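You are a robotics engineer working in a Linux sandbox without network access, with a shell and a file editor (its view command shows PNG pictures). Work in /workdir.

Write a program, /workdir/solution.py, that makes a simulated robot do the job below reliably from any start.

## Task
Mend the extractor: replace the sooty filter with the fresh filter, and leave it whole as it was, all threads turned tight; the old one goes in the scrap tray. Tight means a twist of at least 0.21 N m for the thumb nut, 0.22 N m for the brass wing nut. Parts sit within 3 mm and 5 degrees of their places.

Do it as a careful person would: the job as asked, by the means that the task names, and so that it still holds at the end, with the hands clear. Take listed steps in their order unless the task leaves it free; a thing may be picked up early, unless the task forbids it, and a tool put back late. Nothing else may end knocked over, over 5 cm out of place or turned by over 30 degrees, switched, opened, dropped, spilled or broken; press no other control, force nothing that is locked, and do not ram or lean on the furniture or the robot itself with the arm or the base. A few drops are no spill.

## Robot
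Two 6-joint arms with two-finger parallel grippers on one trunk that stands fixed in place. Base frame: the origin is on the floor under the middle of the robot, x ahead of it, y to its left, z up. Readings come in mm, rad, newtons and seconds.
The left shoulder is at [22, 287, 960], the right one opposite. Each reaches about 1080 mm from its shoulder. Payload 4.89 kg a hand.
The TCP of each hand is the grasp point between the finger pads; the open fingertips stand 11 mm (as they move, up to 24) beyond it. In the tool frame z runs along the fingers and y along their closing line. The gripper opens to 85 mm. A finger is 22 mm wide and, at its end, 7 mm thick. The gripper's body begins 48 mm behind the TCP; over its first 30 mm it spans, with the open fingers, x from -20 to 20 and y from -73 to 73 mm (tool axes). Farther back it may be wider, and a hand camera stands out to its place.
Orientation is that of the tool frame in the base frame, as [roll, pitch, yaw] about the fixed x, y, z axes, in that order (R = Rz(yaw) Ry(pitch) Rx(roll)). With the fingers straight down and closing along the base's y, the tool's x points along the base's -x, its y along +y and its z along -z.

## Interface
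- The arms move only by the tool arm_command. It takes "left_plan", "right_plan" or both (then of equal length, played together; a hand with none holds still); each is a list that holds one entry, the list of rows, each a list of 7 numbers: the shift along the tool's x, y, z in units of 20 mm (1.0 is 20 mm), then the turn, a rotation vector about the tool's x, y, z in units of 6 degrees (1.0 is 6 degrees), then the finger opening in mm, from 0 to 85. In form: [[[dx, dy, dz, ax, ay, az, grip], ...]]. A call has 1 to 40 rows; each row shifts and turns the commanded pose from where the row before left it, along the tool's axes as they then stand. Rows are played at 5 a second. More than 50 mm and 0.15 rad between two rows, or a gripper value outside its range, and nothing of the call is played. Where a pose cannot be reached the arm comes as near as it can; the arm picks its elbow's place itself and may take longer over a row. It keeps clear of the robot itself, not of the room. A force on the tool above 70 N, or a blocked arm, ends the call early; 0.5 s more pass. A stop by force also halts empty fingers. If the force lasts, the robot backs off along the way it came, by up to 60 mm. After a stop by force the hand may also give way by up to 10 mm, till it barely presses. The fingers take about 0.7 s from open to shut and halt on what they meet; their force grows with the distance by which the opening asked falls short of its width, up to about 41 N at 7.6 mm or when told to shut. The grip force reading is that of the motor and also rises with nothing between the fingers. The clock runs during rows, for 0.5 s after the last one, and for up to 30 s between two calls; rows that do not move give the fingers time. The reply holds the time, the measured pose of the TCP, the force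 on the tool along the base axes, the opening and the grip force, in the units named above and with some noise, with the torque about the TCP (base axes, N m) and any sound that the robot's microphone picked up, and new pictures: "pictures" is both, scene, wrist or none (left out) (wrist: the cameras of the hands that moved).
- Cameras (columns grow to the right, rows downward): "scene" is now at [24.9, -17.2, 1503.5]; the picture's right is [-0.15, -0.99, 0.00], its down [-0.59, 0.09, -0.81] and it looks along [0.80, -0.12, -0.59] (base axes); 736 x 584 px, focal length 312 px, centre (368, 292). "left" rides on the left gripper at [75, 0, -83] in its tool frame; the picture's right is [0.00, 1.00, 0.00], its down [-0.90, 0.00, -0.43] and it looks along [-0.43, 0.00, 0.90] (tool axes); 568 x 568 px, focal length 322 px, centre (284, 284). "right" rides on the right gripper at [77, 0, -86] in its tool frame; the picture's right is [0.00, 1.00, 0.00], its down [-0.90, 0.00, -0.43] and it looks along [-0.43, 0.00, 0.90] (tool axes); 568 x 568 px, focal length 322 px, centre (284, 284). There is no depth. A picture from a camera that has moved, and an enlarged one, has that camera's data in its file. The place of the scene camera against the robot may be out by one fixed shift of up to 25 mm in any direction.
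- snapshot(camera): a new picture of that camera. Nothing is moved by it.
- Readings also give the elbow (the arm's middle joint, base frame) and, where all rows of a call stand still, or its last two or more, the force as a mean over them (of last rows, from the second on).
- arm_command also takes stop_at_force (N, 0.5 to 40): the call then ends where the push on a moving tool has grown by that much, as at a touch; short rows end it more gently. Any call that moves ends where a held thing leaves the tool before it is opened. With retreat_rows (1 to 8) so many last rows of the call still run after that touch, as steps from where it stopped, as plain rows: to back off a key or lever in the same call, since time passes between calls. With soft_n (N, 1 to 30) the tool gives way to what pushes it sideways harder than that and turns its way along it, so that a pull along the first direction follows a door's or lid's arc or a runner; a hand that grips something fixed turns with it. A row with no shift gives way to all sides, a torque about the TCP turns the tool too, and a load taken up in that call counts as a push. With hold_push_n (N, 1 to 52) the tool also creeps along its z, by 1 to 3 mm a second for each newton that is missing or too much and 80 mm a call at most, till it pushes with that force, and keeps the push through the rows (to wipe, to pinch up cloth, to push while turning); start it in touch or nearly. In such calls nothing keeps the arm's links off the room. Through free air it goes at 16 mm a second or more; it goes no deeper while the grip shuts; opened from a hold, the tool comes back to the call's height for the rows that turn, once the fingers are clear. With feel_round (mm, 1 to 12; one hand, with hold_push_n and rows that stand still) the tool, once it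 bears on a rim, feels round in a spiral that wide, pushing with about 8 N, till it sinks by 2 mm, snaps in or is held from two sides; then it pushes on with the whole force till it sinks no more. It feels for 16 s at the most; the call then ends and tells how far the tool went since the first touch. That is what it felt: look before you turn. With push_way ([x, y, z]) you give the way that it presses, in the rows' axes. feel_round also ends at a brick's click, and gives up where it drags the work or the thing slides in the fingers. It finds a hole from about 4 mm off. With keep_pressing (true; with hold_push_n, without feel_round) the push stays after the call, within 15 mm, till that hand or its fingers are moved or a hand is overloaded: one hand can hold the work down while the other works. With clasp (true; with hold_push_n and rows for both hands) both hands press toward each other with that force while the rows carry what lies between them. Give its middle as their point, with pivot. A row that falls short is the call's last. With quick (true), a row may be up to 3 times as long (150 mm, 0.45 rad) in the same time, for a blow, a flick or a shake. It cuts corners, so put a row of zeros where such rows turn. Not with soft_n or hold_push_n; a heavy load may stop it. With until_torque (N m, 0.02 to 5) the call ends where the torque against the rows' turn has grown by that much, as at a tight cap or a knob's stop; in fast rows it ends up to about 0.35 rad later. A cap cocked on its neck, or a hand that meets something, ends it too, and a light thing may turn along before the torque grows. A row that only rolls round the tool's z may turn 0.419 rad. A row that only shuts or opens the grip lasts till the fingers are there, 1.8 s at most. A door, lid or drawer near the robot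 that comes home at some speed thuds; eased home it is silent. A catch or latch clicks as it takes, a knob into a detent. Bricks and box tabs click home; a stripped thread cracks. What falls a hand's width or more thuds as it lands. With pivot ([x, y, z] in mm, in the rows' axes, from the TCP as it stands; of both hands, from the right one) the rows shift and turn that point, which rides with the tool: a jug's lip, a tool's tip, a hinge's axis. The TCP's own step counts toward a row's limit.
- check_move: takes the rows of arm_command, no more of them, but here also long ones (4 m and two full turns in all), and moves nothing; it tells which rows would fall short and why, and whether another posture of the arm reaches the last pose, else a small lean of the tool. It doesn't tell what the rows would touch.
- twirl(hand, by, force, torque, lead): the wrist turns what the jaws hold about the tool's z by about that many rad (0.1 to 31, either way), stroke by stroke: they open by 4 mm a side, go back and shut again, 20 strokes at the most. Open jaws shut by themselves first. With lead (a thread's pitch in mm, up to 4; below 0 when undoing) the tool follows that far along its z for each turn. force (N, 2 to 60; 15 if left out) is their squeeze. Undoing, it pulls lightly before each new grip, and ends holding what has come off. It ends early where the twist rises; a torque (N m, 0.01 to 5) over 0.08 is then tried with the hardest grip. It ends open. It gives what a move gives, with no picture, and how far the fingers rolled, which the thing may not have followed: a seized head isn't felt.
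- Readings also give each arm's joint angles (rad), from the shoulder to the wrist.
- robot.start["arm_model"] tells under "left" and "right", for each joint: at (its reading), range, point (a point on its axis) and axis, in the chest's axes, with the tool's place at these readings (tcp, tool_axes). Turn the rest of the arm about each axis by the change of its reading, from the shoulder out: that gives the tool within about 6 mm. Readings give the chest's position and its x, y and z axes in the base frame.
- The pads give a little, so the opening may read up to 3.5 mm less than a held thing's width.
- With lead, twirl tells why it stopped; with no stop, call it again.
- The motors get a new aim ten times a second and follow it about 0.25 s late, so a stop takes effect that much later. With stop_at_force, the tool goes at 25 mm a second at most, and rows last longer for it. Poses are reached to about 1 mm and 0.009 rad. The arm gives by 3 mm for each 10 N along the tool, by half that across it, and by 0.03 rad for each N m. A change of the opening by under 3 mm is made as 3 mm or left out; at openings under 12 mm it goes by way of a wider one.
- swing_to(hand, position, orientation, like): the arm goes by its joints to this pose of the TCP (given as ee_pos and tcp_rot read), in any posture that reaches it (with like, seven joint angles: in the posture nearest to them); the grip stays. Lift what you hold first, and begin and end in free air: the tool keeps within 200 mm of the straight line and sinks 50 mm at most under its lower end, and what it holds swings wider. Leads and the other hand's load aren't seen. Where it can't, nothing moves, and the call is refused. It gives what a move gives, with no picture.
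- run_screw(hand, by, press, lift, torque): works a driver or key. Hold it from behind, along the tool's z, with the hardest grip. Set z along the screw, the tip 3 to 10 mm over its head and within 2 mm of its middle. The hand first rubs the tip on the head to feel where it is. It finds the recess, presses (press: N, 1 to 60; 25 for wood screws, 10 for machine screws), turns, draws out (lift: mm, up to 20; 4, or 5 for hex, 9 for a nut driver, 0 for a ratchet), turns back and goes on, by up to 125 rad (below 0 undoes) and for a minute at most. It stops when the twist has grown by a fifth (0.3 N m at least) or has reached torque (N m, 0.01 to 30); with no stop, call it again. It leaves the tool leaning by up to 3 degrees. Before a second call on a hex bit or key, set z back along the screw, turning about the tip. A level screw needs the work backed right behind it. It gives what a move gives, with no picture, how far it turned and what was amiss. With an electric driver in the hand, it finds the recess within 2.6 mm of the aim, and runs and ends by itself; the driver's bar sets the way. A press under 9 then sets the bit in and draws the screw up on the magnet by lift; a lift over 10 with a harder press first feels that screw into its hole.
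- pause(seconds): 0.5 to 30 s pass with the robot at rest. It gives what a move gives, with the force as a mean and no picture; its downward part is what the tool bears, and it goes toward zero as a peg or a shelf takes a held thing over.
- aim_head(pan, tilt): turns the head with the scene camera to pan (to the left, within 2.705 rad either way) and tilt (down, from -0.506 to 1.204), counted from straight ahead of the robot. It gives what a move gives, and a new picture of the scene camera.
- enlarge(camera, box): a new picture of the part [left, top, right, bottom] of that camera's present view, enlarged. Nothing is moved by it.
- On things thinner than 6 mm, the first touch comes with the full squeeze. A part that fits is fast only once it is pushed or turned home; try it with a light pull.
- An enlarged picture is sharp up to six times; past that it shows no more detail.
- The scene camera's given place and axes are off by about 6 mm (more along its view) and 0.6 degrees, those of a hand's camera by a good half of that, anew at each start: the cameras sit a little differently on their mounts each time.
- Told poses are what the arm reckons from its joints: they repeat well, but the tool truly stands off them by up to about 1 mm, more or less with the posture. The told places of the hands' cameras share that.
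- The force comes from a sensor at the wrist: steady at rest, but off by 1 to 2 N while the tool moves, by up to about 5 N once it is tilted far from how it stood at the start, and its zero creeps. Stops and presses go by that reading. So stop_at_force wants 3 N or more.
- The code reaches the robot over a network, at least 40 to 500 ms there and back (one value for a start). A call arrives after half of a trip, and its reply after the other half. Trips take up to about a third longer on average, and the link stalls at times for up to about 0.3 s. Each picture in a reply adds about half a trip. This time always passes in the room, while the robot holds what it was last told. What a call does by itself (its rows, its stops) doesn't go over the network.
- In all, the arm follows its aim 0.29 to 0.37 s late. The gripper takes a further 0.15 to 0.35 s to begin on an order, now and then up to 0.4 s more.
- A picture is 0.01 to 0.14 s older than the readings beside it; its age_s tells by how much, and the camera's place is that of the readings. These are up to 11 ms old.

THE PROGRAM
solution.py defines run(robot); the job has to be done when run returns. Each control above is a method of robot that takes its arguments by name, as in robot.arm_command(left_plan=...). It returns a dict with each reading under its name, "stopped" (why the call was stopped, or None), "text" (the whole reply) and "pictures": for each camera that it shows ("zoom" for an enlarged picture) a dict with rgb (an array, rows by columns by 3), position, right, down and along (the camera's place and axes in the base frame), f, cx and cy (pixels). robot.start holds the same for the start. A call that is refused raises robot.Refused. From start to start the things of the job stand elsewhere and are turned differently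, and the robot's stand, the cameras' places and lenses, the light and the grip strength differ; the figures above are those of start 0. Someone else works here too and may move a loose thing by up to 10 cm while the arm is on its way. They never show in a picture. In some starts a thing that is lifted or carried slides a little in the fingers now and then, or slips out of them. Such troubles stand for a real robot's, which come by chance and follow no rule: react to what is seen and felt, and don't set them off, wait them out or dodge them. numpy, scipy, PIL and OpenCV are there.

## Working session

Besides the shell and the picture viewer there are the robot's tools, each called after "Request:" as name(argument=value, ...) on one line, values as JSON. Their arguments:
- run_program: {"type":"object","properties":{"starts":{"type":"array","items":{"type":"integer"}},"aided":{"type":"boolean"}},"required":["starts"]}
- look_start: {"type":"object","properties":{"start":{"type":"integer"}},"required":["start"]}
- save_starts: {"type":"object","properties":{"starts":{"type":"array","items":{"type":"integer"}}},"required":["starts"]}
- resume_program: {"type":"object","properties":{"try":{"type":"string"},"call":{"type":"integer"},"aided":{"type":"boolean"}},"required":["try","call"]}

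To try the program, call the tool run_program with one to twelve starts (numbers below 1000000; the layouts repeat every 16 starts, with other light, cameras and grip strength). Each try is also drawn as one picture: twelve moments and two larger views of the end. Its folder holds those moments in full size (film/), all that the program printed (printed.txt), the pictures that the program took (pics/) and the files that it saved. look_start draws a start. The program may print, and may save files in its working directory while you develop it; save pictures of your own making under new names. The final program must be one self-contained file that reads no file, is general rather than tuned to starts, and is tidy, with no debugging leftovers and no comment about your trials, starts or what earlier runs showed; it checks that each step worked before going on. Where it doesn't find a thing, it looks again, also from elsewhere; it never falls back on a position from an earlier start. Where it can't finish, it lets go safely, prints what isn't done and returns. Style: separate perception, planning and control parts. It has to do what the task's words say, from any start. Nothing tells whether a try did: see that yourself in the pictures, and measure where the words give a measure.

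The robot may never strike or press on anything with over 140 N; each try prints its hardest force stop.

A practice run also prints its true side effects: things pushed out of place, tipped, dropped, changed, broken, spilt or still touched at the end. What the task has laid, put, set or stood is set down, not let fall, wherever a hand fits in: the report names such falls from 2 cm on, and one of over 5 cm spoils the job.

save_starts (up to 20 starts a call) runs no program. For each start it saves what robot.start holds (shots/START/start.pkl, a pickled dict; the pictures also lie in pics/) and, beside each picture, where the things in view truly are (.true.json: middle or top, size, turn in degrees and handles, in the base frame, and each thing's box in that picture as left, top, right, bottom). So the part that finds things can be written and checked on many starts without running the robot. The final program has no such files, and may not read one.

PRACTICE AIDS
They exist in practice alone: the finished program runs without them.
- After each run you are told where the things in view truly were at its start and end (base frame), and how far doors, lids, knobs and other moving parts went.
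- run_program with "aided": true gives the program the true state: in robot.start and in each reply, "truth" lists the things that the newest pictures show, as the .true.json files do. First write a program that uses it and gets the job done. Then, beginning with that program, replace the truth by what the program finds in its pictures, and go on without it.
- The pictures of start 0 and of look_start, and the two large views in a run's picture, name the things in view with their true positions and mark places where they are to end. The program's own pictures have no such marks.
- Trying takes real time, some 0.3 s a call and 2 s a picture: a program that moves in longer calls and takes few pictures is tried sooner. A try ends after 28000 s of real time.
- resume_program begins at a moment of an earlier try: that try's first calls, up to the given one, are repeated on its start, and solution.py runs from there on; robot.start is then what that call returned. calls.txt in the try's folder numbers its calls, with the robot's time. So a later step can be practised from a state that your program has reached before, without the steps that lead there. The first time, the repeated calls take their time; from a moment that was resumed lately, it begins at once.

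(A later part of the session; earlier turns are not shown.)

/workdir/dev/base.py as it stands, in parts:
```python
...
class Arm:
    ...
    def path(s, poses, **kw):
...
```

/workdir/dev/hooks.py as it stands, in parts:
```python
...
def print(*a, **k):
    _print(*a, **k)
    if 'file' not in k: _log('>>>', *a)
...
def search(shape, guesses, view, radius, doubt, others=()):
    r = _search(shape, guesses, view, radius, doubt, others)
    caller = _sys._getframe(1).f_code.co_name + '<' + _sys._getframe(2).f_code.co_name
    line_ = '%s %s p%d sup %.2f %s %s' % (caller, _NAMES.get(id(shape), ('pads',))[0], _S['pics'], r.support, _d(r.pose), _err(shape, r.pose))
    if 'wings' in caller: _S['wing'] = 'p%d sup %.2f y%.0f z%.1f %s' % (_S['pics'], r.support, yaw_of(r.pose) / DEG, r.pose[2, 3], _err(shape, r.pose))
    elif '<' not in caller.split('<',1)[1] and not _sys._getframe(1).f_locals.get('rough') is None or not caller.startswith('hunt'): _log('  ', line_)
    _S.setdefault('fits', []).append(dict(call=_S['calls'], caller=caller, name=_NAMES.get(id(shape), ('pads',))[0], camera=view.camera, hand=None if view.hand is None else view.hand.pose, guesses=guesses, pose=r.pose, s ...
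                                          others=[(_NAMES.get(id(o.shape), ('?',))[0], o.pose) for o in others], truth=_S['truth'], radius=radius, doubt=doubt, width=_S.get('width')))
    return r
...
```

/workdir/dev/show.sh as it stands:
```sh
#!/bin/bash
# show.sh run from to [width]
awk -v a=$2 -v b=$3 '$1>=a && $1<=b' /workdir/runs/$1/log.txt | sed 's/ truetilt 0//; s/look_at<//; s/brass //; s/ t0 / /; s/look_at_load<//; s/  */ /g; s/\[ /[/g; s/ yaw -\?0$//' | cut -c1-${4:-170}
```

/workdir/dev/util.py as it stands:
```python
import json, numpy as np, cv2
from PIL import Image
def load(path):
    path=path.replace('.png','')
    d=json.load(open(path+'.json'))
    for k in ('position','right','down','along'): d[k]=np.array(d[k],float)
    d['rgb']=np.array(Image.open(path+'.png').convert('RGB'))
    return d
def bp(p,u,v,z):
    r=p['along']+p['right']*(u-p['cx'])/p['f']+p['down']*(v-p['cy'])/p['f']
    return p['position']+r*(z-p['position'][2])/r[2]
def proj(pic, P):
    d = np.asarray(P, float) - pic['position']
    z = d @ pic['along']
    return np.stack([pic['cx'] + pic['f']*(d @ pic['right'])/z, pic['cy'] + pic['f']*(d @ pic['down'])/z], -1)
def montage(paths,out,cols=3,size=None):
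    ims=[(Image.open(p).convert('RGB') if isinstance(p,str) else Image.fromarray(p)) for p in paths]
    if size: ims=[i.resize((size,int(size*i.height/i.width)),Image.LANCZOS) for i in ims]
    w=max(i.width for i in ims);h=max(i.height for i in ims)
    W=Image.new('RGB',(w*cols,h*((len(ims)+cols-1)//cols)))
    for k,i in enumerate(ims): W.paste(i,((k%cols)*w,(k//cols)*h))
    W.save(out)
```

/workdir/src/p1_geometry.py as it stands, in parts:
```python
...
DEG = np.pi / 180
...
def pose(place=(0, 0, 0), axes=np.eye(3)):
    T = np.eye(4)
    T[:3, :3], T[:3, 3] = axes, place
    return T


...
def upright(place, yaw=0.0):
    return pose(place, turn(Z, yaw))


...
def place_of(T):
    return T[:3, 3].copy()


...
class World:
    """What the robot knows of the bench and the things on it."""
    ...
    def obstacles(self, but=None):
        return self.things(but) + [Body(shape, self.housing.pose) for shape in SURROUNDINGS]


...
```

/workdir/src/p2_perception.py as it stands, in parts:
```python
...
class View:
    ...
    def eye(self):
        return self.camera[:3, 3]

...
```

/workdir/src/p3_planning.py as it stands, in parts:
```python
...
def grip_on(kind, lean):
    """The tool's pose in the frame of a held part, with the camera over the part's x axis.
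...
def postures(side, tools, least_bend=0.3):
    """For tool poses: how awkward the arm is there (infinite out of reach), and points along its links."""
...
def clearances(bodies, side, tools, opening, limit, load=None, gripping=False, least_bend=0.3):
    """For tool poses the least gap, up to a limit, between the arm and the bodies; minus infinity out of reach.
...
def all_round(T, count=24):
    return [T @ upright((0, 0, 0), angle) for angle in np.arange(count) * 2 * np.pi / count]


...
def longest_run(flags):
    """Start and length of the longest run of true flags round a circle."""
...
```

Request:
run_program(starts=[7,4,11,1,19,30], aided=true)

```text
start 7: the program ran to its end; ended at 1795 s after 875 calls; force stops 0; side effects: none; picture: runs/035_start7/film.png
truly, at the start (base frame, mm): fresh filter middle [742.0, -46.0, 942.0], turned -119.0 degrees; intake cowl middle [769.0, 104.0, 1062.0], turned -45.0 degrees; brass wing nut middle [710.0, 162.0, 990.0], turned -45.0 degrees; brass wing nut middle [827.0, 45.0, 990.0], turned -45.0 degrees; fume scrap top [617.0, 256.0, 904.0], turned -45.0 degrees
truly, at the end (base frame, mm): fresh filter middle [771.0, 98.0, 1018.0], turned -105.0 degrees; intake cowl middle [772.0, 97.0, 1062.0], turned -46.0 degrees; brass wing nut middle [714.0, 157.0, 990.0], turned -23.0 degrees; brass wing nut middle [829.0, 38.0, 990.0], turned 88.0 degrees; sooty filter middle [615.0, 256.0, 946.0], turned -31.0 degrees; fume scrap top [617.0, 256.0, 904.0], turned -45.0 degrees
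truly, parts that move: left workbench drawer slides from 0 (shut) to 415 (open) mm: 0 at the start, 0 to 0 on the way, 0 at the end
The thumb nut is tight: it bore 0.39 N m.
The left wing nut is tight: it bore 0.40 N m.
The right wing nut is tight: it bore 0.39 N m.
The filter is replaced and the extractor is closed.
END real 1122 pics 194

start 4: the program ran to its end; ended at 1388 s after 691 calls; force stops 0; side effects: none; picture: runs/035_start4/film.png
truly, at the start (base frame, mm): fresh filter middle [680.0, -147.0, 942.0], turned 133.0 degrees; intake cowl middle [769.0, 33.0, 1062.0], turned -45.0 degrees; brass wing nut middle [710.0, 92.0, 990.0], turned -45.0 degrees; brass wing nut middle [827.0, -26.0, 990.0], turned -45.0 degrees; fume scrap top [617.0, 185.0, 904.0], turned -45.0 degrees
truly, at the end (base frame, mm): fresh filter middle [767.0, 28.0, 1018.0], turned 145.0 degrees; intake cowl middle [767.0, 28.0, 1062.0], turned -48.0 degrees; brass wing nut middle [648.0, -39.0, 908.0], turned -6.0 degrees; brass wing nut middle [838.0, -199.0, 910.0], turned 73.0 degrees; sooty filter middle [616.0, 185.0, 946.0], turned -48.0 degrees; fume scrap top [617.0, 185.0, 904.0], turned -45.0 degrees
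truly, parts that move: left workbench drawer slides from 0 (shut) to 415 (open) mm: 0 at the start, 0 to 0 on the way, 0 at the end
Trying again: the right wing nut does not come off.
Trying again: the right wing nut slipped out of the fingers.
The thumb nut is tight: it bore 0.44 N m.
Trying again: the left wing nut slipped out of the fingers.
Trying again: the left wing nut is nowhere to be seen.
Trying again: the left wing nut is nowhere to be seen.
Trying again: the left wing nut is nowhere to be seen.
Trying again: the left wing nut is nowhere to be seen.
Stopped: the left wing nut is nowhere to be seen. Not done: fit the left wing nut, tighten the left wing nut, fit the right wing nut, tighten the right wing nut.
END real 866 pics 223

start 11: the program ran to its end; ended at 1574 s after 687 calls; force stops 0; side effects: none; picture: runs/035_start11/film.png
truly, at the start (base frame, mm): fresh filter middle [838.0, -161.0, 942.0], turned -118.0 degrees; intake cowl middle [769.0, 33.0, 1062.0], turned -45.0 degrees; brass wing nut middle [710.0, 92.0, 990.0], turned -45.0 degrees; brass wing nut middle [827.0, -25.0, 990.0], turned -45.0 degrees; fume scrap top [617.0, 185.0, 904.0], turned -45.0 degrees; scrap tray middle [617.0, 185.0, 915.0], turned -45.0 degrees
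truly, at the end (base frame, mm): fresh filter middle [769.0, 31.0, 1018.0], turned -103.0 degrees; filter lid middle [769.0, 31.0, 1069.0], turned -48.0 degrees; intake cowl middle [486.0, 37.0, 986.0], turned -46.0 degrees; thumb nut middle [769.0, 30.0, 1086.0], turned 156.0 degrees; brass wing nut middle [699.0, -92.0, 910.0], turned -16.0 degrees; brass wing nut middle [699.0, -177.0, 910.0], turned 105.0 degrees; sooty filter middle [617.0, 185.0, 946.0], turned -47.0 degrees; fume scrap top [617.0, 185.0, 904.0], turned -45.0 degrees
truly, parts that move: left workbench drawer slides from 0 (shut) to 415 (open) mm: 0 at the start, 0 to 0 on the way, 0 at the end
Trying again: the hand met something beside the right wing nut.
Trying again: the right wing nut does not come off.
The thumb nut is tight: it bore 0.44 N m.
Trying again: the cowl did not go on.
Trying again: the left hand cannot bring the cowl to its place.
Trying again: no hand could take the cowl straight to its place.
Trying again: the place for the cowl is not found again where it was seen.
Trying again: no hand could take the cowl straight to its place.
Stopped: the place for the cowl is not found again where it was seen. Not done: fit the cowl, fit the left wing nut, tighten the left wing nut, fit the right wing nut, tighten the right wing nut.
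END real 948 pics 192

start 1: the program ran to its end; ended at 1210 s after 538 calls; force stops 0; side effects: none; picture: runs/035_start1/film.png
truly, at the start (base frame, mm): fresh filter middle [642.0, -129.0, 942.0], turned -119.0 degrees; intake cowl middle [698.0, 33.0, 1062.0], turned -45.0 degrees; brass wing nut middle [639.0, 92.0, 990.0], turned -45.0 degrees; brass wing nut middle [757.0, -26.0, 990.0], turned -45.0 degrees; fume scrap top [546.0, 185.0, 904.0], turned -45.0 degrees; scrap tray middle [546.0, 185.0, 915.0], turned -45.0 degrees; extractor housing middle [698.0, 33.0, 995.0], turned -45.0 degrees
truly, at the end (base frame, mm): fresh filter middle [698.0, 33.0, 1018.0], turned -104.0 degrees; filter lid middle [697.0, 33.0, 1069.0], turned -47.0 degrees; intake cowl middle [416.0, 34.0, 986.0], turned -45.0 degrees; thumb nut middle [698.0, 33.0, 1086.0], turned 120.0 degrees; brass wing nut middle [571.0, -37.0, 910.0], turned -15.0 degrees; brass wing nut middle [712.0, -264.0, 910.0], turned -153.0 degrees; sooty filter middle [545.0, 187.0, 946.0], turned -46.0 degrees; fume scrap top [546.0, 185.0, 904.0], turned -45.0 degrees
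truly, parts that move: left workbench drawer slides from 0 (shut) to 415 (open) mm: 0 at the start, 0 to 0 on the way, 0 at the end
The thumb nut is tight: it bore 0.45 N m.
Trying again: the cowl did not go on.
Trying again: the cowl did not go on.
Trying again: the cowl did not go on.
Trying again: the cowl did not go on.
Trying again: the cowl did not go on.
Stopped: the left hand cannot bring the cowl to its place. Not done: fit the cowl, fit the left wing nut, tighten the left wing nut, fit the right wing nut, tighten the right wing nut.
END real 724 pics 138

start 19: the program ran to its end; ended at 1393 s after 570 calls; force stops 0; side effects: none; picture: runs/035_start19/film.png
truly, at the start (base frame, mm): fresh filter middle [813.0, -158.0, 942.0], turned -70.0 degrees; intake cowl middle [769.0, 33.0, 1062.0], turned -45.0 degrees; brass wing nut middle [710.0, 92.0, 990.0], turned -45.0 degrees; brass wing nut middle [827.0, -25.0, 990.0], turned -45.0 degrees; fume scrap top [617.0, 185.0, 904.0], turned -45.0 degrees
truly, at the end (base frame, mm): fresh filter middle [770.0, 29.0, 1018.0], turned -57.0 degrees; filter lid middle [769.0, 29.0, 1069.0], turned -44.0 degrees; intake cowl middle [515.0, 34.0, 986.0], turned -46.0 degrees; thumb nut middle [770.0, 29.0, 1086.0], turned 124.0 degrees; brass wing nut middle [685.0, -80.0, 910.0], turned -15.0 degrees; brass wing nut middle [671.0, -150.0, 910.0], turned 105.0 degrees; sooty filter middle [617.0, 186.0, 946.0], turned -45.0 degrees; fume scrap top [617.0, 185.0, 904.0], turned -45.0 degrees
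truly, parts that move: left workbench drawer slides from 0 (shut) to 415 (open) mm: 0 at the start, 0 to 0 on the way, 0 at the end
The thumb nut is tight: it bore 0.43 N m.
Trying again: the left hand cannot bring the cowl to its place.
Trying again: the left hand cannot bring the cowl to its place.
Trying again: the left hand cannot bring the cowl to its place.
Trying again: the left hand cannot bring the cowl to its place.
Trying again: the left hand cannot bring the cowl to its place.
Stopped: the left hand cannot bring the cowl to its place. Not done: fit the cowl, fit the left wing nut, tighten the left wing nut, fit the right wing nut, tighten the right wing nut.
END real 801 pics 136

start 30: the program ran to its end; ended at 2177 s after 1019 calls; force stops 0; side effects: none; picture: runs/035_start30/film.png
truly, at the start (base frame, mm): fresh filter middle [925.0, -30.0, 942.0], turned 23.0 degrees; intake cowl middle [733.0, 69.0, 1062.0], turned -45.0 degrees; brass wing nut middle [675.0, 127.0, 990.0], turned -45.0 degrees; brass wing nut middle [792.0, 10.0, 990.0], turned -45.0 degrees; fume scrap top [581.0, 221.0, 904.0], turned -45.0 degrees; scrap tray middle [581.0, 221.0, 915.0], turned -45.0 degrees
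truly, at the end (base frame, mm): fresh filter middle [735.0, 62.0, 1018.0], turned 37.0 degrees; intake cowl middle [736.0, 62.0, 1062.0], turned -46.0 degrees; brass wing nut middle [678.0, 122.0, 990.0], turned -26.0 degrees; brass wing nut middle [794.0, 2.0, 990.0], turned -87.0 degrees; sooty filter middle [582.0, 219.0, 946.0], turned -46.0 degrees; fume scrap top [581.0, 221.0, 904.0], turned -45.0 degrees
truly, parts that move: left workbench drawer slides from 0 (shut) to 415 (open) mm: 0 at the start, 0 to 0 on the way, 0 at the end
The thumb nut is tight: it bore 0.50 N m.
Trying again: the cowl did not go on.
Trying again: the place for the cowl is not found again where it was seen.
Trying again: the left wing nut did not stay where it was put.
The left wing nut is tight: it bore 0.43 N m.
The right wing nut is tight: it bore 0.41 N m.
The filter is replaced and the extractor is closed.
END real 1392 pics 228
```

```bash
cd /workdir && for s in 1 19 30; do t=$(grep "=== fit cowl" runs/035_start$s/log.txt | awk '{print $1}'); dev/show.sh 035_start$s $t 3000 150 | sed -n 3,16p; echo; done
```

```text
1080.6 #463 travel left [394.7 45.7 1115.7] h150 l22 off 2.2
1080.6 #464 confirm intake cowl p106 sup 0.85 [415.7 33.7 900.5] y-45 ERR [0.7 -0.3 0.5]
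1085.4 #467 approach intake cowl p107 sup 0.85 [415.7 33.7 900.5] y-45 ERR [0.7 -0.3 0.5]
1097.3 #471 travel left [693.8 35.5 1289.5] h150 l22 off 1.5
1097.3 #472 <genexpr><look_at_load intake cowl p108 sup 0.87 [697.9 33.4 1121.6] y-44 ERR [0.3 -0. 0.6] yaw 1
1097.3 #472 <genexpr><look_at_load intake cowl p108 sup 0.87 [697.9 33.4 1121.7] y-44 ERR [0.2 0. 0.7] yaw 1
1097.3 #473 confirm extractor housing p109 sup 0.55 [692.3 38.7 901.2] y-45 ERR [-5.7 5.7 1.7]
1100.6 #474 travel left [687. 41.2 1289.2] h150 l22 off 0.4
1100.6 #475 <genexpr><look_at_load intake cowl p110 sup 0.87 [692.2 38.7 1120.9] y-45 ERR [-0. 0.4 0.9]
1100.6 #475 <genexpr><look_at_load intake cowl p110 sup 0.87 [692.2 38.7 1120.9] y-45 ERR [-0.1 0.5 0.9]
1100.6 #476 confirm extractor housing p111 sup 0.55 [688.3 42.7 901.4] y-45 ERR [-9.7 9.7 1.9]
1104.5 #477 travel left [682.7 45.6 1289. ] h150 l22 off 0.9
1104.5 #478 <genexpr><look_at_load intake cowl p112 sup 0.87 [689. 42.7 1120.8] y-45 ERR [0.8 0.5 0.8]
1104.5 #478 <genexpr><look_at_load intake cowl p112 sup 0.87 [689. 42.7 1120.7] y-45 ERR [0.7 0.5 0.7]

1331.7 #545 travel left [502.9 32. 1112.9] h150 l30 off 1.8
1331.7 #546 confirm intake cowl p127 sup 0.80 [529. 17.3 901.1] y-45 ERR [-1. -0.7 1.1]
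1336.9 #549 approach intake cowl p128 sup 0.82 [529.3 17.7 900.9] y-44 ERR [-0.7 -0.3 0.9] yaw 1
1349.5 #553 travel left [765.8 32.9 1288.1] h149 l30 off 0.9
1349.5 #554 <genexpr><look_at_load intake cowl p129 sup 0.86 [770.1 28.3 1118.7] y-47 ERR [-2. -0.2 0.7]
1349.5 #554 <genexpr><look_at_load intake cowl p129 sup 0.86 [770.1 28.3 1118.6] y-47 ERR [-2. -0.2 0.6]
1349.5 #555 confirm extractor housing p130 sup 0.37 [764.8 30.4 899.7] y-46 ERR [-5.2 1.4 0.2]
1358.7 #557 travel left [350. 450. 1260.] h180 l-0 off 2.5
1358.7 #559 hunt<find extractor housing p133 sup 0.72 [773.9 29.5 896.9] y-45 no truth
1368.6 #560 travel left [765.4 31.4 1288.3] h151 l30 off 4.7
1368.6 #561 <genexpr><look_at_load intake cowl p134 sup 0.38 [764.9 28.2 1114.8] y-44 t1 ERR [-22.8 6.9 -2.2] yaw 4 truetilt 17
1368.6 #561 <genexpr><look_at_load intake cowl p134 sup 0.83 [808.1 7.4 1121.5] y-47 t16 ERR [-0.6 -0.3 1.1] yaw 1 truetilt 17
1368.6 #561 >>> Trying again: the left hand cannot bring the cowl to its place.
1368.6 #561 >>> Trying again: the left hand cannot bring the cowl to its place.

1243.4 #514 travel left [581. -45.8 1116.1] h150 l22 off 1.3
1243.4 #515 confirm intake cowl p119 sup 0.82 [601.8 -57.7 901.3] y-45 ERR [-1.2 -0.7 1.3]
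1248.6 #518 approach intake cowl p120 sup 0.85 [601.9 -57.7 901.4] y-45 ERR [-1.1 -0.7 1.4]
1260.6 #522 travel left [730.8 65. 1289.2] h149 l22 off 0.8
1260.6 #523 <genexpr><look_at_load intake cowl p121 sup 0.85 [736.7 61.4 1121.2] y-46 ERR [-0.5 -1.5 1.2]
1260.6 #523 <genexpr><look_at_load intake cowl p121 sup 0.85 [736.8 61.3 1120.8] y-46 ERR [-0.5 -1.5 0.7]
1260.6 #524 confirm extractor housing p122 sup 0.54 [730.4 65.3 900.7] y-46 ERR [-4.6 2.3 1.2]
1264.8 #525 travel left [724.9 68.3 1289.3] h149 l22 off 0.6
1264.8 #526 <genexpr><look_at_load intake cowl p123 sup 0.85 [729.8 63.9 1120.6] y-46 ERR [-0.5 -0.9 1.6]
1264.8 #526 <genexpr><look_at_load intake cowl p123 sup 0.85 [729.8 63.9 1120.6] y-46 ERR [-0.5 -0.9 1.6]
1264.8 #527 confirm extractor housing p124 sup 0.55 [730.6 65.5 901. ] y-46 ERR [-4.4 2.5 1.5]
1276.5 #530 lower -> 18.8 lat [-0.2 0.4] w 52.0
1294.0 #531 FEEL moved [-6. -0.1 -5.7] w 52.0
1300.4 #532 >>> Trying again: the cowl did not go on.
```

```bash
cd /workdir && sed -i "s/caller = _sys._getframe(1).f_code.co_name + '<' + _sys._getframe(2).f_code.co_name/caller = (_sys._getframe(1).f_code.co_name + '<' + _sys._getframe(2).f_code.co_name).replace('<genexpr><look_at_load', 'load')/" dev/hooks.py; dev/show.sh 035_start4 45 470 140 | sed 's/piv //; s/stroke //' | awk 'NR<14 || NR>32' | head -48; t=$(grep "=== fit left" runs/035_start4/log.txt | awk '{print $1}'); dev/show.sh 035_start4 $t 3000 150 | sed -n 2,12p
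```

```text
 45.6 #20 travel right [825.1 -76.8 1035.4] h86 l-55 off 1.9
 45.6 #21 confirm wing nut p14 sup 0.82 [826.8 -26.1 979.2] y-45 ERR [-0.2 -0.1 -0.3]
 49.8 #24 approach wing nut p15 sup 0.84 [826.4 -26. 978.3] y-45 ERR [-0.6 0. -1.2]
 49.8 #24 window right start 56 W 56 [825.2 -38.6 1005.5] h86 l-55
 56.0 #28 h0.0 a28 w36.1 F [3.9 -0.6 -0.3] tw 0.07 [826.8 -26. ] st 0 p16 sup 0.85 y-45 z978.0 ERR [-0.5 0.4 -1.5]
 63.5 #32 h0.1 a56 w35.3 F [1.6 -2.1 0.3] tw -0.16 [826.8 -26. ] st 0 p17 sup 0.84 y-17 z978.5 ERR [-0.5 0.1 -2. ]
 70.8 #36 h0.3 a56 w16.0 F [-3.1 -0.8 0.8] tw -0.09 [826.6 -26.2] st 0 p18 sup 0.81 y40 z978.5 ERR [-0.5 -0.6 -2. ]
 78.0 #40 h0.5 a56 w16.0 F [-1.7 -2.8 0.5] tw -0.07 [826.5 -26.4] st 0 p19 sup 0.63 y91 z979.0 ERR [-0.5 -0.3 -1.5] yaw -1
 85.4 #44 h0.6 a56 w35.7 F [-3.3 0.1 0.7] tw -0.06 [826.1 -26.5] st 0 p20 sup 0.85 y133 z978.3 ERR [-0.5 0.3 -2.2]
 92.8 #48 h0.8 a56 w16.0 F [-4.1 -3.3 0.9] tw -0.04 [825.9 -26.9] st 0 p21 sup 0.83 y-172 z978.4 ERR [-0.8 -0. -2.1]
 100.2 #52 h1.1 a56 w16.0 F [-6.7 -1.5 1.7] tw 0.03 [825.3 -27.1] st 0 p22 sup 0.67 y94 z979.4 ERR [0.3 -0.6 -2.1] yaw 2
 108.2 #56 h1.2 a56 w35.7 F [-4.4 -1.9 1.2] tw -0.00 [825.3 -27. ] st 0 p23 sup 0.63 y-47 z979.8 ERR [0.2 -0.5 -1.7] yaw 1
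 115.7 #60 h1.4 a56 w15.6 F [-6.5 -1.4 1.3] tw 0.02 [825.2 -26.9] st 0 p24 sup 0.42 y12 z979.2 ERR [-0.4 1.3 -2.3] yaw 5
 215.9 #118 h3.1 a58 w16.0 F [1.6 -3. 0.3] tw -0.07 [824.8 -29.6] st 0 p40 sup 0.81 y-172 z982.2 ERR [-0.6 -0.6 -1.3]
 223.4 #122 h3.4 a58 w16.0 F [0.9 -1.3 0.5] tw 0.00 [825. -29.6] st 0 p41 sup 0.83 y94 z982.7 ERR [-0.3 -0.1 -0.8]
 231.0 #126 h3.6 a58 w35.7 F [-4.3 0.2 3.4] tw -0.02 [824.5 -29.8] st 0 p42 sup 0.81 y-46 z982.9 ERR [-0.7 -0.7 -0.6]
 238.9 #130 h3.7 a58 w16.0 F [-2.4 -1.8 1.3] tw 0.05 [824.3 -30. ] st 0 p43 sup 0.81 y10 z982.9 ERR [-0.4 -0.4 -0.6]
 246.1 #134 h4.0 a58 w16.0 F [-1.5 -0.6 0.6] tw 0.01 [824.2 -30.1] st 0 p44 sup 0.68 y-85 z982.7 ERR [-0.2 0.1 -1.8] yaw 1
 253.7 #138 h4.2 a58 w35.7 F [-0.6 0.2 0.9] tw 0.01 [824.1 -30.1] st 0 p45 sup 0.64 y135 z983.0 ERR [-0.1 -0.2 -1.5] yaw 2
 261.2 #142 h4.4 a58 w16.0 F [-2.7 -2.5 1. ] tw 0.03 [824. -30.4] st 0 p46 sup 0.80 y-169 z983.3 ERR [-0.4 -0.4 -1.2]
 268.7 #146 h4.7 a58 w15.6 F [-4.6 -1.4 1.1] tw 0.06 [823.5 -30.6] st 0 p47 sup 0.67 y-88 z983.4 ERR [-0.9 -0.6 -1.1] yaw -2
 276.7 #150 h4.8 a58 w36.1 F [-0.4 -0.1 4. ] tw 0.02 [823.5 -30.6] st 0 p48 sup 0.82 y-45 z984.1 ERR [-0.7 -0.4 -0.4]
 284.6 #154 h5.0 a58 w16.0 F [-2.4 -1.7 2.9] tw 0.03 [823.5 -30.6] st 0 p49 sup 0.81 y12 z983.9 ERR [0.3 -0.2 -1.6]
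 291.8 #158 h5.3 a58 w16.0 F [-3.4 -0.6 1.3] tw 0.01 [823.4 -30.5] st 0 p50 sup 0.76 y93 z983.9 ERR [-0.2 -0.5 -1.6] yaw -1
 299.3 #162 h5.4 a58 w35.7 F [-3.1 -1.9 1.3] tw 0.03 [823.4 -30.6] st 0 p51 sup 0.82 y134 z984.6 ERR [-0.1 -0.7 -0.9]
 306.7 #166 h5.6 a58 w16.0 F [-5.2 -3.4 1. ] tw 0.09 [823.5 -30.6] st 0 p52 sup 0.79 y-168 z984.7 ERR [0. -0.8 -0.8] yaw 1
 314.4 #170 h5.9 a58 w15.6 F [-5.6 -2. 1. ] tw 0.13 [823.4 -30.5] st 0 p53 sup 0.67 y-87 z984.6 ERR [-0.6 0.2 -1.9] yaw -1
 322.0 #174 h6.1 a58 w36.1 F [-2.7 -0.3 4. ] tw 0.04 [823.3 -30.4] st 0 p54 sup 0.82 y-45 z985.2 ERR [-0.4 -0.1 -1.3] yaw 1
 329.6 #178 h6.3 a58 w15.6 F [-4.7 -3.1 2.9] tw 0.03 [823.4 -30.5] st 0 p55 sup 0.81 y12 z985.2 ERR [-0.3 0. -1.3]
 337.3 #182 h6.5 a58 w16.0 F [-4.9 -1.3 3.1] tw 0.09 [823.3 -30.4] st 0 p56 sup 0.70 y93 z985.4 ERR [-0.7 0.1 -1.1]
 345.4 #186 h6.7 a58 w35.7 F [-7.2 -3.9 1.1] tw 0.05 [823.3 -30.5] st 0 p57 sup 0.82 y134 z986.0 ERR [-0.4 -0.4 -0.5]
 353.5 #190 h6.9 a58 w15.6 F [-6.4 -1.9 1.3] tw 0.07 [823.3 -30.4] st 0 p58 sup 0.79 y-168 z984.7 ERR [-0.5 -0.1 -2.8]
 360.7 #194 h7.2 a58 w16.0 F [-6.5 -1.4 1.5] tw 0.04 [823.2 -30.3] st 0 p59 sup 0.68 y-87 z985.8 ERR [-0.8 -0.2 -1.7] yaw -1
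 368.8 #198 h7.3 a58 w36.1 F [-5.7 -2. 1.8] tw 0.08 [823.3 -30.4] st 0 p60 sup 0.81 y-46 z986.4 ERR [0.2 -0.4 -1.1]
 376.2 #202 h7.5 a58 w15.6 F [-7.2 -2. 0.8] tw 0.04 [823.3 -30.4] st 0 p61 sup 0.80 y13 z986.4 ERR [0.1 -0.4 -1.1]
 382.6 #204 pull True
 385.3 #205 !! heard: thud
 385.3 #205 !! stopped stopped in row 10 (right hand): the held thing left the tool; the commanded pose is now the measured one
 385.3 #205 >>> Trying again: the right wing nut slipped out of the fingers.
 389.1 #209 hunt<locate wing nut p63 sup 0.82 [837.9 -200.1 900.2] y73 ERR [-0.1 -1.1 0.7]
 389.1 #209 === park left wing nut real 267
 395.7 #210 travel right [350. -450. 1260.] h180 l-0 off 1.0
 400.5 #211 travel left [695.8 102.3 1058.4] h136 l15 off 0.4
 400.5 #212 confirm wing nut p64 sup 0.81 [711.2 89.1 981.2] y-48 ERR [0.2 -0.9 1.7]
 404.8 #215 approach wing nut p65 sup 0.81 [711.4 89.4 981.5] y-48 ERR [0.4 -0.6 2. ]
 404.8 #215 window left start 78 W 112 [706.7 93.8 1010.3] h134 l15
 412.3 #219 h0.0 a112 w16.0 F [0.5 1.7 -0.7] tw -0.02 [711.3 89.6] st 0 p66 sup 0.84 y-48 z981.3 ERR [0.2 -0.4 1.8]
 421.9 #223 h0.3 a112 w15.6 F [0.2 2.5 0.1] tw 0.01 [711.2 89.9] st 0 p67 sup 0.76 y30 z981.6 ERR [0.4 -0. 1.1]
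1226.0 #546 === fit left wing nut real 727
1234.5 #547 travel left [350. 450. 1260.] h180 l-0 off 2.0
1241.5 #548 travel right [625.5 -18.5 978.7] h208 l15 off 0.4
1241.5 #549 confirm wing nut p127 sup 0.83 [642.4 -8.3 901. ] y16 ERR [0.4 0.7 1.5]
1245.8 #552 approach wing nut p128 sup 0.84 [642.5 -8.4 901. ] y16 ERR [0.5 0.6 1.5]
1251.6 #555 !! stopped stopped in row 9 (right hand): the held thing left the tool; the commanded pose is now the measured one
1251.6 #555 >>> Trying again: the left wing nut slipped out of the fingers.
1255.7 #559 hunt<locate wing nut p130 sup 0.27 [649.5 -33.1 900.5] y84 ERR [1.5 5.9 3. ] yaw -90 truetilt 90
1255.7 #560 hunt<locate wing nut p131 sup 0.27 [651.4 -32.8 898.7] y96 ERR [3.4 6.2 1.2] yaw -78 truetilt 90
1261.0 #561 travel right [607.7 -28.3 1191.3] h210 l-0 off 0.7
1261.0 #563 hunt<locate wing nut p133 sup 0.25 [649.5 -33.1 899.3] y-77 ERR [1.5 5.9 1.8] yaw -71 truetilt 90
```

```bash
cd /workdir && dev/show.sh 035_start4 116 210 140 | sed 's/piv //; s/stroke //'; dev/show.sh 035_start11 45 260 140 | sed 's/piv //; s/stroke //' | grep -B5 -A5 Trying | head -40
```

```text
 123.1 #64 h1.7 a56 w16.0 F [-7.2 -1.9 1.1] tw 0.09 [825.2 -26.9] st 0 p25 sup 0.62 y90 z979.9 ERR [-0.8 -0.2 -1.6] yaw -2
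 131.2 #68 h1.9 a56 w35.7 F [-7.3 -3.4 0.7] tw 0.11 [825.2 -26.9] st 0 p26 sup 0.75 y132 z979.7 ERR [-0.6 -0.4 -1.8]
 139.1 #72 h2.1 a56 w16.0 F [-7. -1.6 0.8] tw 0.13 [825.2 -26.9] st 0 p27 sup 0.62 y-171 z979.6 ERR [-0.5 -0.6 -2.9] yaw 2
 146.3 #76 h2.4 a56 w16.0 F [-7.4 -2.3 1.3] tw 0.03 [825.1 -26.8] st 0 p28 sup 0.66 y94 z980.8 ERR [-0.7 -0.5 -1.7] yaw 2
 154.1 #80 h2.5 a56 w35.7 F [-7.2 -2.9 1. ] tw 0.01 [825.2 -26.9] st 0 p29 sup 0.64 y-47 z981.2 ERR [-1.1 -0.6 -1.3] yaw 2
 161.7 #84 h2.7 a56 w15.6 F [-6.4 -1.8 1.4] tw 0.03 [825.2 -26.8] st 0 p30 sup 0.61 y9 z980.5 ERR [-0.4 -0.6 -2. ] yaw 2
 168.9 #88 h3.0 a56 w16.0 F [-7.5 -1.5 0.9] tw 0.06 [825.1 -26.8] st 0 p31 sup 0.66 y-87 z981.4 ERR [-0.8 -0.6 -1.1] yaw 1
 174.9 #92 h3.1 a56 w16.0 F [-6.3 -0.9 1.7] tw -0.05 [825.1 -26.7] st 0 p32 sup 0.66 y129 z981.8 ERR [-0.8 -0.9 -1.7] yaw -1
 181.1 #96 h3.1 a56 w16.0 F [-3.1 -2.7 1.6] tw -0.01 [825.1 -26.7] st 1 p33 sup 0.80 y131 z982.1 ERR [-0.6 -0.8 -1.4]
 187.1 #100 h3.1 a56 w16.0 F [-7.5 -4.1 0.6] tw -0.06 [825.1 -26.7] st 2 p34 sup 0.80 y132 z982.1 ERR [-0.6 -0.9 -1.4]
 194.9 #104 h3.1 a56 w35.7 F [-10.4 -2.6 1.7] tw 0.07 [825.1 -26.8] st 3 p35 sup 0.76 y132 z981.3 ERR [-0.2 -0.2 -2.2]
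 194.9 #104 >>> Trying again: the right wing nut does not come off.
 201.9 #107 travel right [822.7 -79. 1036.2] h86 l-55 off 0.7
 201.9 #108 confirm wing nut p36 sup 0.79 [824.5 -29.5 981.8] y-172 ERR [-0.5 -0.5 -1.7]
 201.9 #109 confirm extractor housing p37 sup 0.89 [767.1 29.2 898.9] y-46 ERR [-0.9 -1.8 -0.6]
 204.7 #110 travel right [820.8 -82.4 1036.5] h86 l-55 off 0.9
 204.7 #111 confirm wing nut p38 sup 0.81 [824.7 -29.2 982. ] y-172 ERR [-0.3 -0.2 -1.5]
 209.1 #114 approach wing nut p39 sup 0.82 [824.5 -29.5 982.1] y-172 ERR [-0.5 -0.5 -1.4]
 209.1 #114 window right start 56 W 58 [824.1 -41.8 1007.5] h86 l-55
 48.7 #21 confirm wing nut p14 sup 0.80 [828. -27. 979.1] y-46 ERR [1. -2. -0.4] yaw -1
 53.4 #24 approach wing nut p15 sup 0.83 [828. -27.2 979.2] y-45 ERR [1. -2.2 -0.3]
 53.4 #24 window right start 52 W 60 [825.8 -40.5 1003.2] h84 l-63
 60.0 #28 h0.0 a28 w36.0 F [-3.8 0.5 0.7] tw 0.04 [827.6 -27.1] st 0 p16 sup 0.84 y-45 z979.2 ERR [1. -2.1 -0.3]
 67.7 #32 !! stopped stopped in row 11 (right hand): the held thing left the tool; the commanded pose is now the measured one
 67.7 #32 >>> Trying again: the hand met something beside the right wing nut.
 71.5 #34 !! right hand out of reach, approached as far as the arm can: row 5 (row 5: joint 3 at its end (1 is at the shoulder); short by 7.
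 74.8 #35 travel right [819.9 -84.5 1025.9] h82 l-63 off 0.7
 74.8 #36 confirm wing nut p18 sup 0.85 [828.7 -26.8 979.6] y-89 ERR [0.7 -1.8 -0.9]
 74.8 #37 confirm extractor housing p19 sup 0.81 [769.4 31. 899.5] y-45 ERR [0.4 -2. 0. ]
 78.9 #38 travel right [828.7 -70.1 1045.3] h90 l-42 off 1.0
--
 90.5 #46 h0.1 a50 w16.0 RES F [-4.2 0.1 0.9] tw 0.16 [828.9 -26.9] st 0 p22 sup 0.88 y-89 z978.7 ERR [0.7 -1.9 -1.8]
 96.5 #50 h0.2 a50 w16.0 F [-1.8 -1.3 -0.2] tw -0.01 [828.6 -27. ] st 0 p23 sup 0.90 y-45 z977.9 ERR [0.7 -0.8 -2.6]
 102.6 #54 h0.2 a50 w16.0 F [-2.2 -1.1 -0.2] tw -0.01 [828.3 -27.1] st 1 p24 sup 0.87 y-45 z979.3 ERR [0.9 -1. -1.2]
 108.6 #58 h0.2 a50 w16.0 F [-2. -0.8 -0.2] tw 0.02 [828.1 -27.2] st 2 p25 sup 0.84 y-45 z979.4 ERR [0.9 -1.3 -1.1]
 114.6 #62 h0.2 a50 w16.0 F [0.2 0.3 -0.1] tw 0.01 [828.1 -27.2] st 3 p26 sup 0.84 y-46 z979.4 ERR [0.9 -1.3 -1.1] yaw -1
 114.6 #62 >>> Trying again: the right wing nut does not come off.
 118.2 #64 !! right hand out of reach, approached as far as the arm can: row 5 (row 5: joint 3 at its end (1 is at the shoulder); short by 1
 122.7 #65 travel right [822.8 -84.4 1025.9] h84 l-63 off 0.4
 122.7 #66 confirm wing nut p27 sup 0.83 [828.3 -27. 979. ] y-46 ERR [0.3 -1. -1.5] yaw -1
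 127.4 #69 approach wing nut p28 sup 0.83 [828.4 -27.3 979.6] y-46 ERR [0.4 -1.3 -0.9] yaw -1
 127.4 #69 window right start 54 W 58 [827.6 -39.4 1002.8] h84 l-63
```

```bash
cd /workdir && cat > dev/t15.py <<'EOF'
import sys; sys.path.insert(0,'/workdir/dev')
from lib import *
for xy in [(769,33),(769,104),(775,100)]:
    w=World(upright((*xy,900),-45*DEG)); w.new_filter.state='lost'
    nut=w.wing_nuts[0]; bodies=w.obstacles(but=nut)
    print(xy)
    for lean in np.array([30,42,55,63,-42,-55,-63,-70,-76])*DEG:
        out=[]
        tools=np.array(all_round(pose(place_of(nut.pose)),180))@grip_on(nut.kind,lean)
        for lb in (0.22,0.1):
            u=np.isfinite(postures('right',tools+(pose(11.5*Z)-np.eye(4)),lb)[0]); f,c=longest_run(u); out.append('reach%.2f %d..%d'%(lb,2*f,2*(f+c-1)))
        for o in (46,42,24,16):
            v=u.copy(); v[u]=clearances(bodies,'right',tools[u],o,3,gripping=True,least_bend=0.1)>=3
            f,c=longest_run(v); out.append('o%d %d..%d'%(o,2*f,2*(f+c-1)))
        print('  ',round(lean/DEG),' | '.join(out))
EOF
OMP_NUM_THREADS=1 python dev/t15.py
```

```text
(769, 33)
   30 reach0.22 116..294 | reach0.10 116..296 | o46 250..296 | o42 250..296 | o24 242..296 | o16 240..296
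   42 reach0.22 116..294 | reach0.10 116..296 | o46 244..296 | o42 242..296 | o24 234..296 | o16 230..296
   55 reach0.22 116..292 | reach0.10 116..294 | o46 236..294 | o42 236..294 | o24 226..294 | o16 224..294
   63 reach0.22 118..292 | reach0.10 116..292 | o46 234..292 | o42 232..292 | o24 224..292 | o16 220..292
   -42 reach0.22 32..114 | reach0.10 30..116 | o46 64..116 | o42 62..116 | o24 54..116 | o16 50..116
   -55 reach0.22 34..112 | reach0.10 32..114 | o46 56..114 | o42 56..114 | o24 46..114 | o16 44..114
   -63 reach0.22 36..112 | reach0.10 34..112 | o46 54..112 | o42 52..112 | o24 44..112 | o16 40..112
   -70 reach0.22 42..110 | reach0.10 38..110 | o46 50..110 | o42 48..110 | o24 40..110 | o16 38..110
   -76 reach0.22 48..80 | reach0.10 44..80 | o46 48..80 | o42 48..80 | o24 48..80 | o16 48..80
(769, 104)
   30 reach0.22 134..286 | reach0.10 132..288 | o46 250..288 | o42 250..288 | o24 242..288 | o16 240..288
   42 reach0.22 130..290 | reach0.10 130..290 | o46 244..290 | o42 242..290 | o24 234..290 | o16 230..290
   55 reach0.22 128..290 | reach0.10 128..292 | o46 236..292 | o42 236..292 | o24 226..292 | o16 224..292
   63 reach0.22 128..290 | reach0.10 126..290 | o46 234..290 | o42 232..290 | o24 224..290 | o16 220..290
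   -42 reach0.22 36..110 | reach0.10 34..110 | o46 64..110 | o42 62..110 | o24 54..110 | o16 50..110
   -55 reach0.22 38..110 | reach0.10 36..112 | o46 56..112 | o42 56..112 | o24 46..112 | o16 44..112
   -63 reach0.22 42..110 | reach0.10 38..110 | o46 54..110 | o42 52..110 | o24 44..110 | o16 40..110
   -70 reach0.22 46..110 | reach0.10 42..110 | o46 50..110 | o42 48..110 | o24 42..110 | o16 42..110
   -76 reach0.22 52..84 | reach0.10 48..84 | o46 52..84 | o42 52..84 | o24 52..84 | o16 52..84
(775, 100)
   30 reach0.22 136..284 | reach0.10 134..286 | o46 250..286 | o42 250..286 | o24 242..286 | o16 240..286
   42 reach0.22 132..288 | reach0.10 130..288 | o46 244..288 | o42 242..288 | o24 234..288 | o16 230..288
   55 reach0.22 128..290 | reach0.10 128..290 | o46 236..290 | o42 236..290 | o24 226..290 | o16 224..290
   63 reach0.22 128..290 | reach0.10 128..290 | o46 234..290 | o42 232..290 | o24 224..290 | o16 220..290
   -42 reach0.22 36..108 | reach0.10 34..108 | o46 64..108 | o42 62..108 | o24 54..108 | o16 50..108
   -55 reach0.22 38..110 | reach0.10 36..110 | o46 56..110 | o42 56..110 | o24 46..110 | o16 44..110
   -63 reach0.22 40..110 | reach0.10 38..110 | o46 54..110 | o42 52..110 | o24 44..110 | o16 40..110
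   -70 reach0.22 46..108 | reach0.10 42..110 | o46 50..110 | o42 48..110 | o24 42..110 | o16 42..110
   -76 reach0.22 52..84 | reach0.10 48..84 | o46 52..84 | o42 52..84 | o24 52..84 | o16 52..84
```

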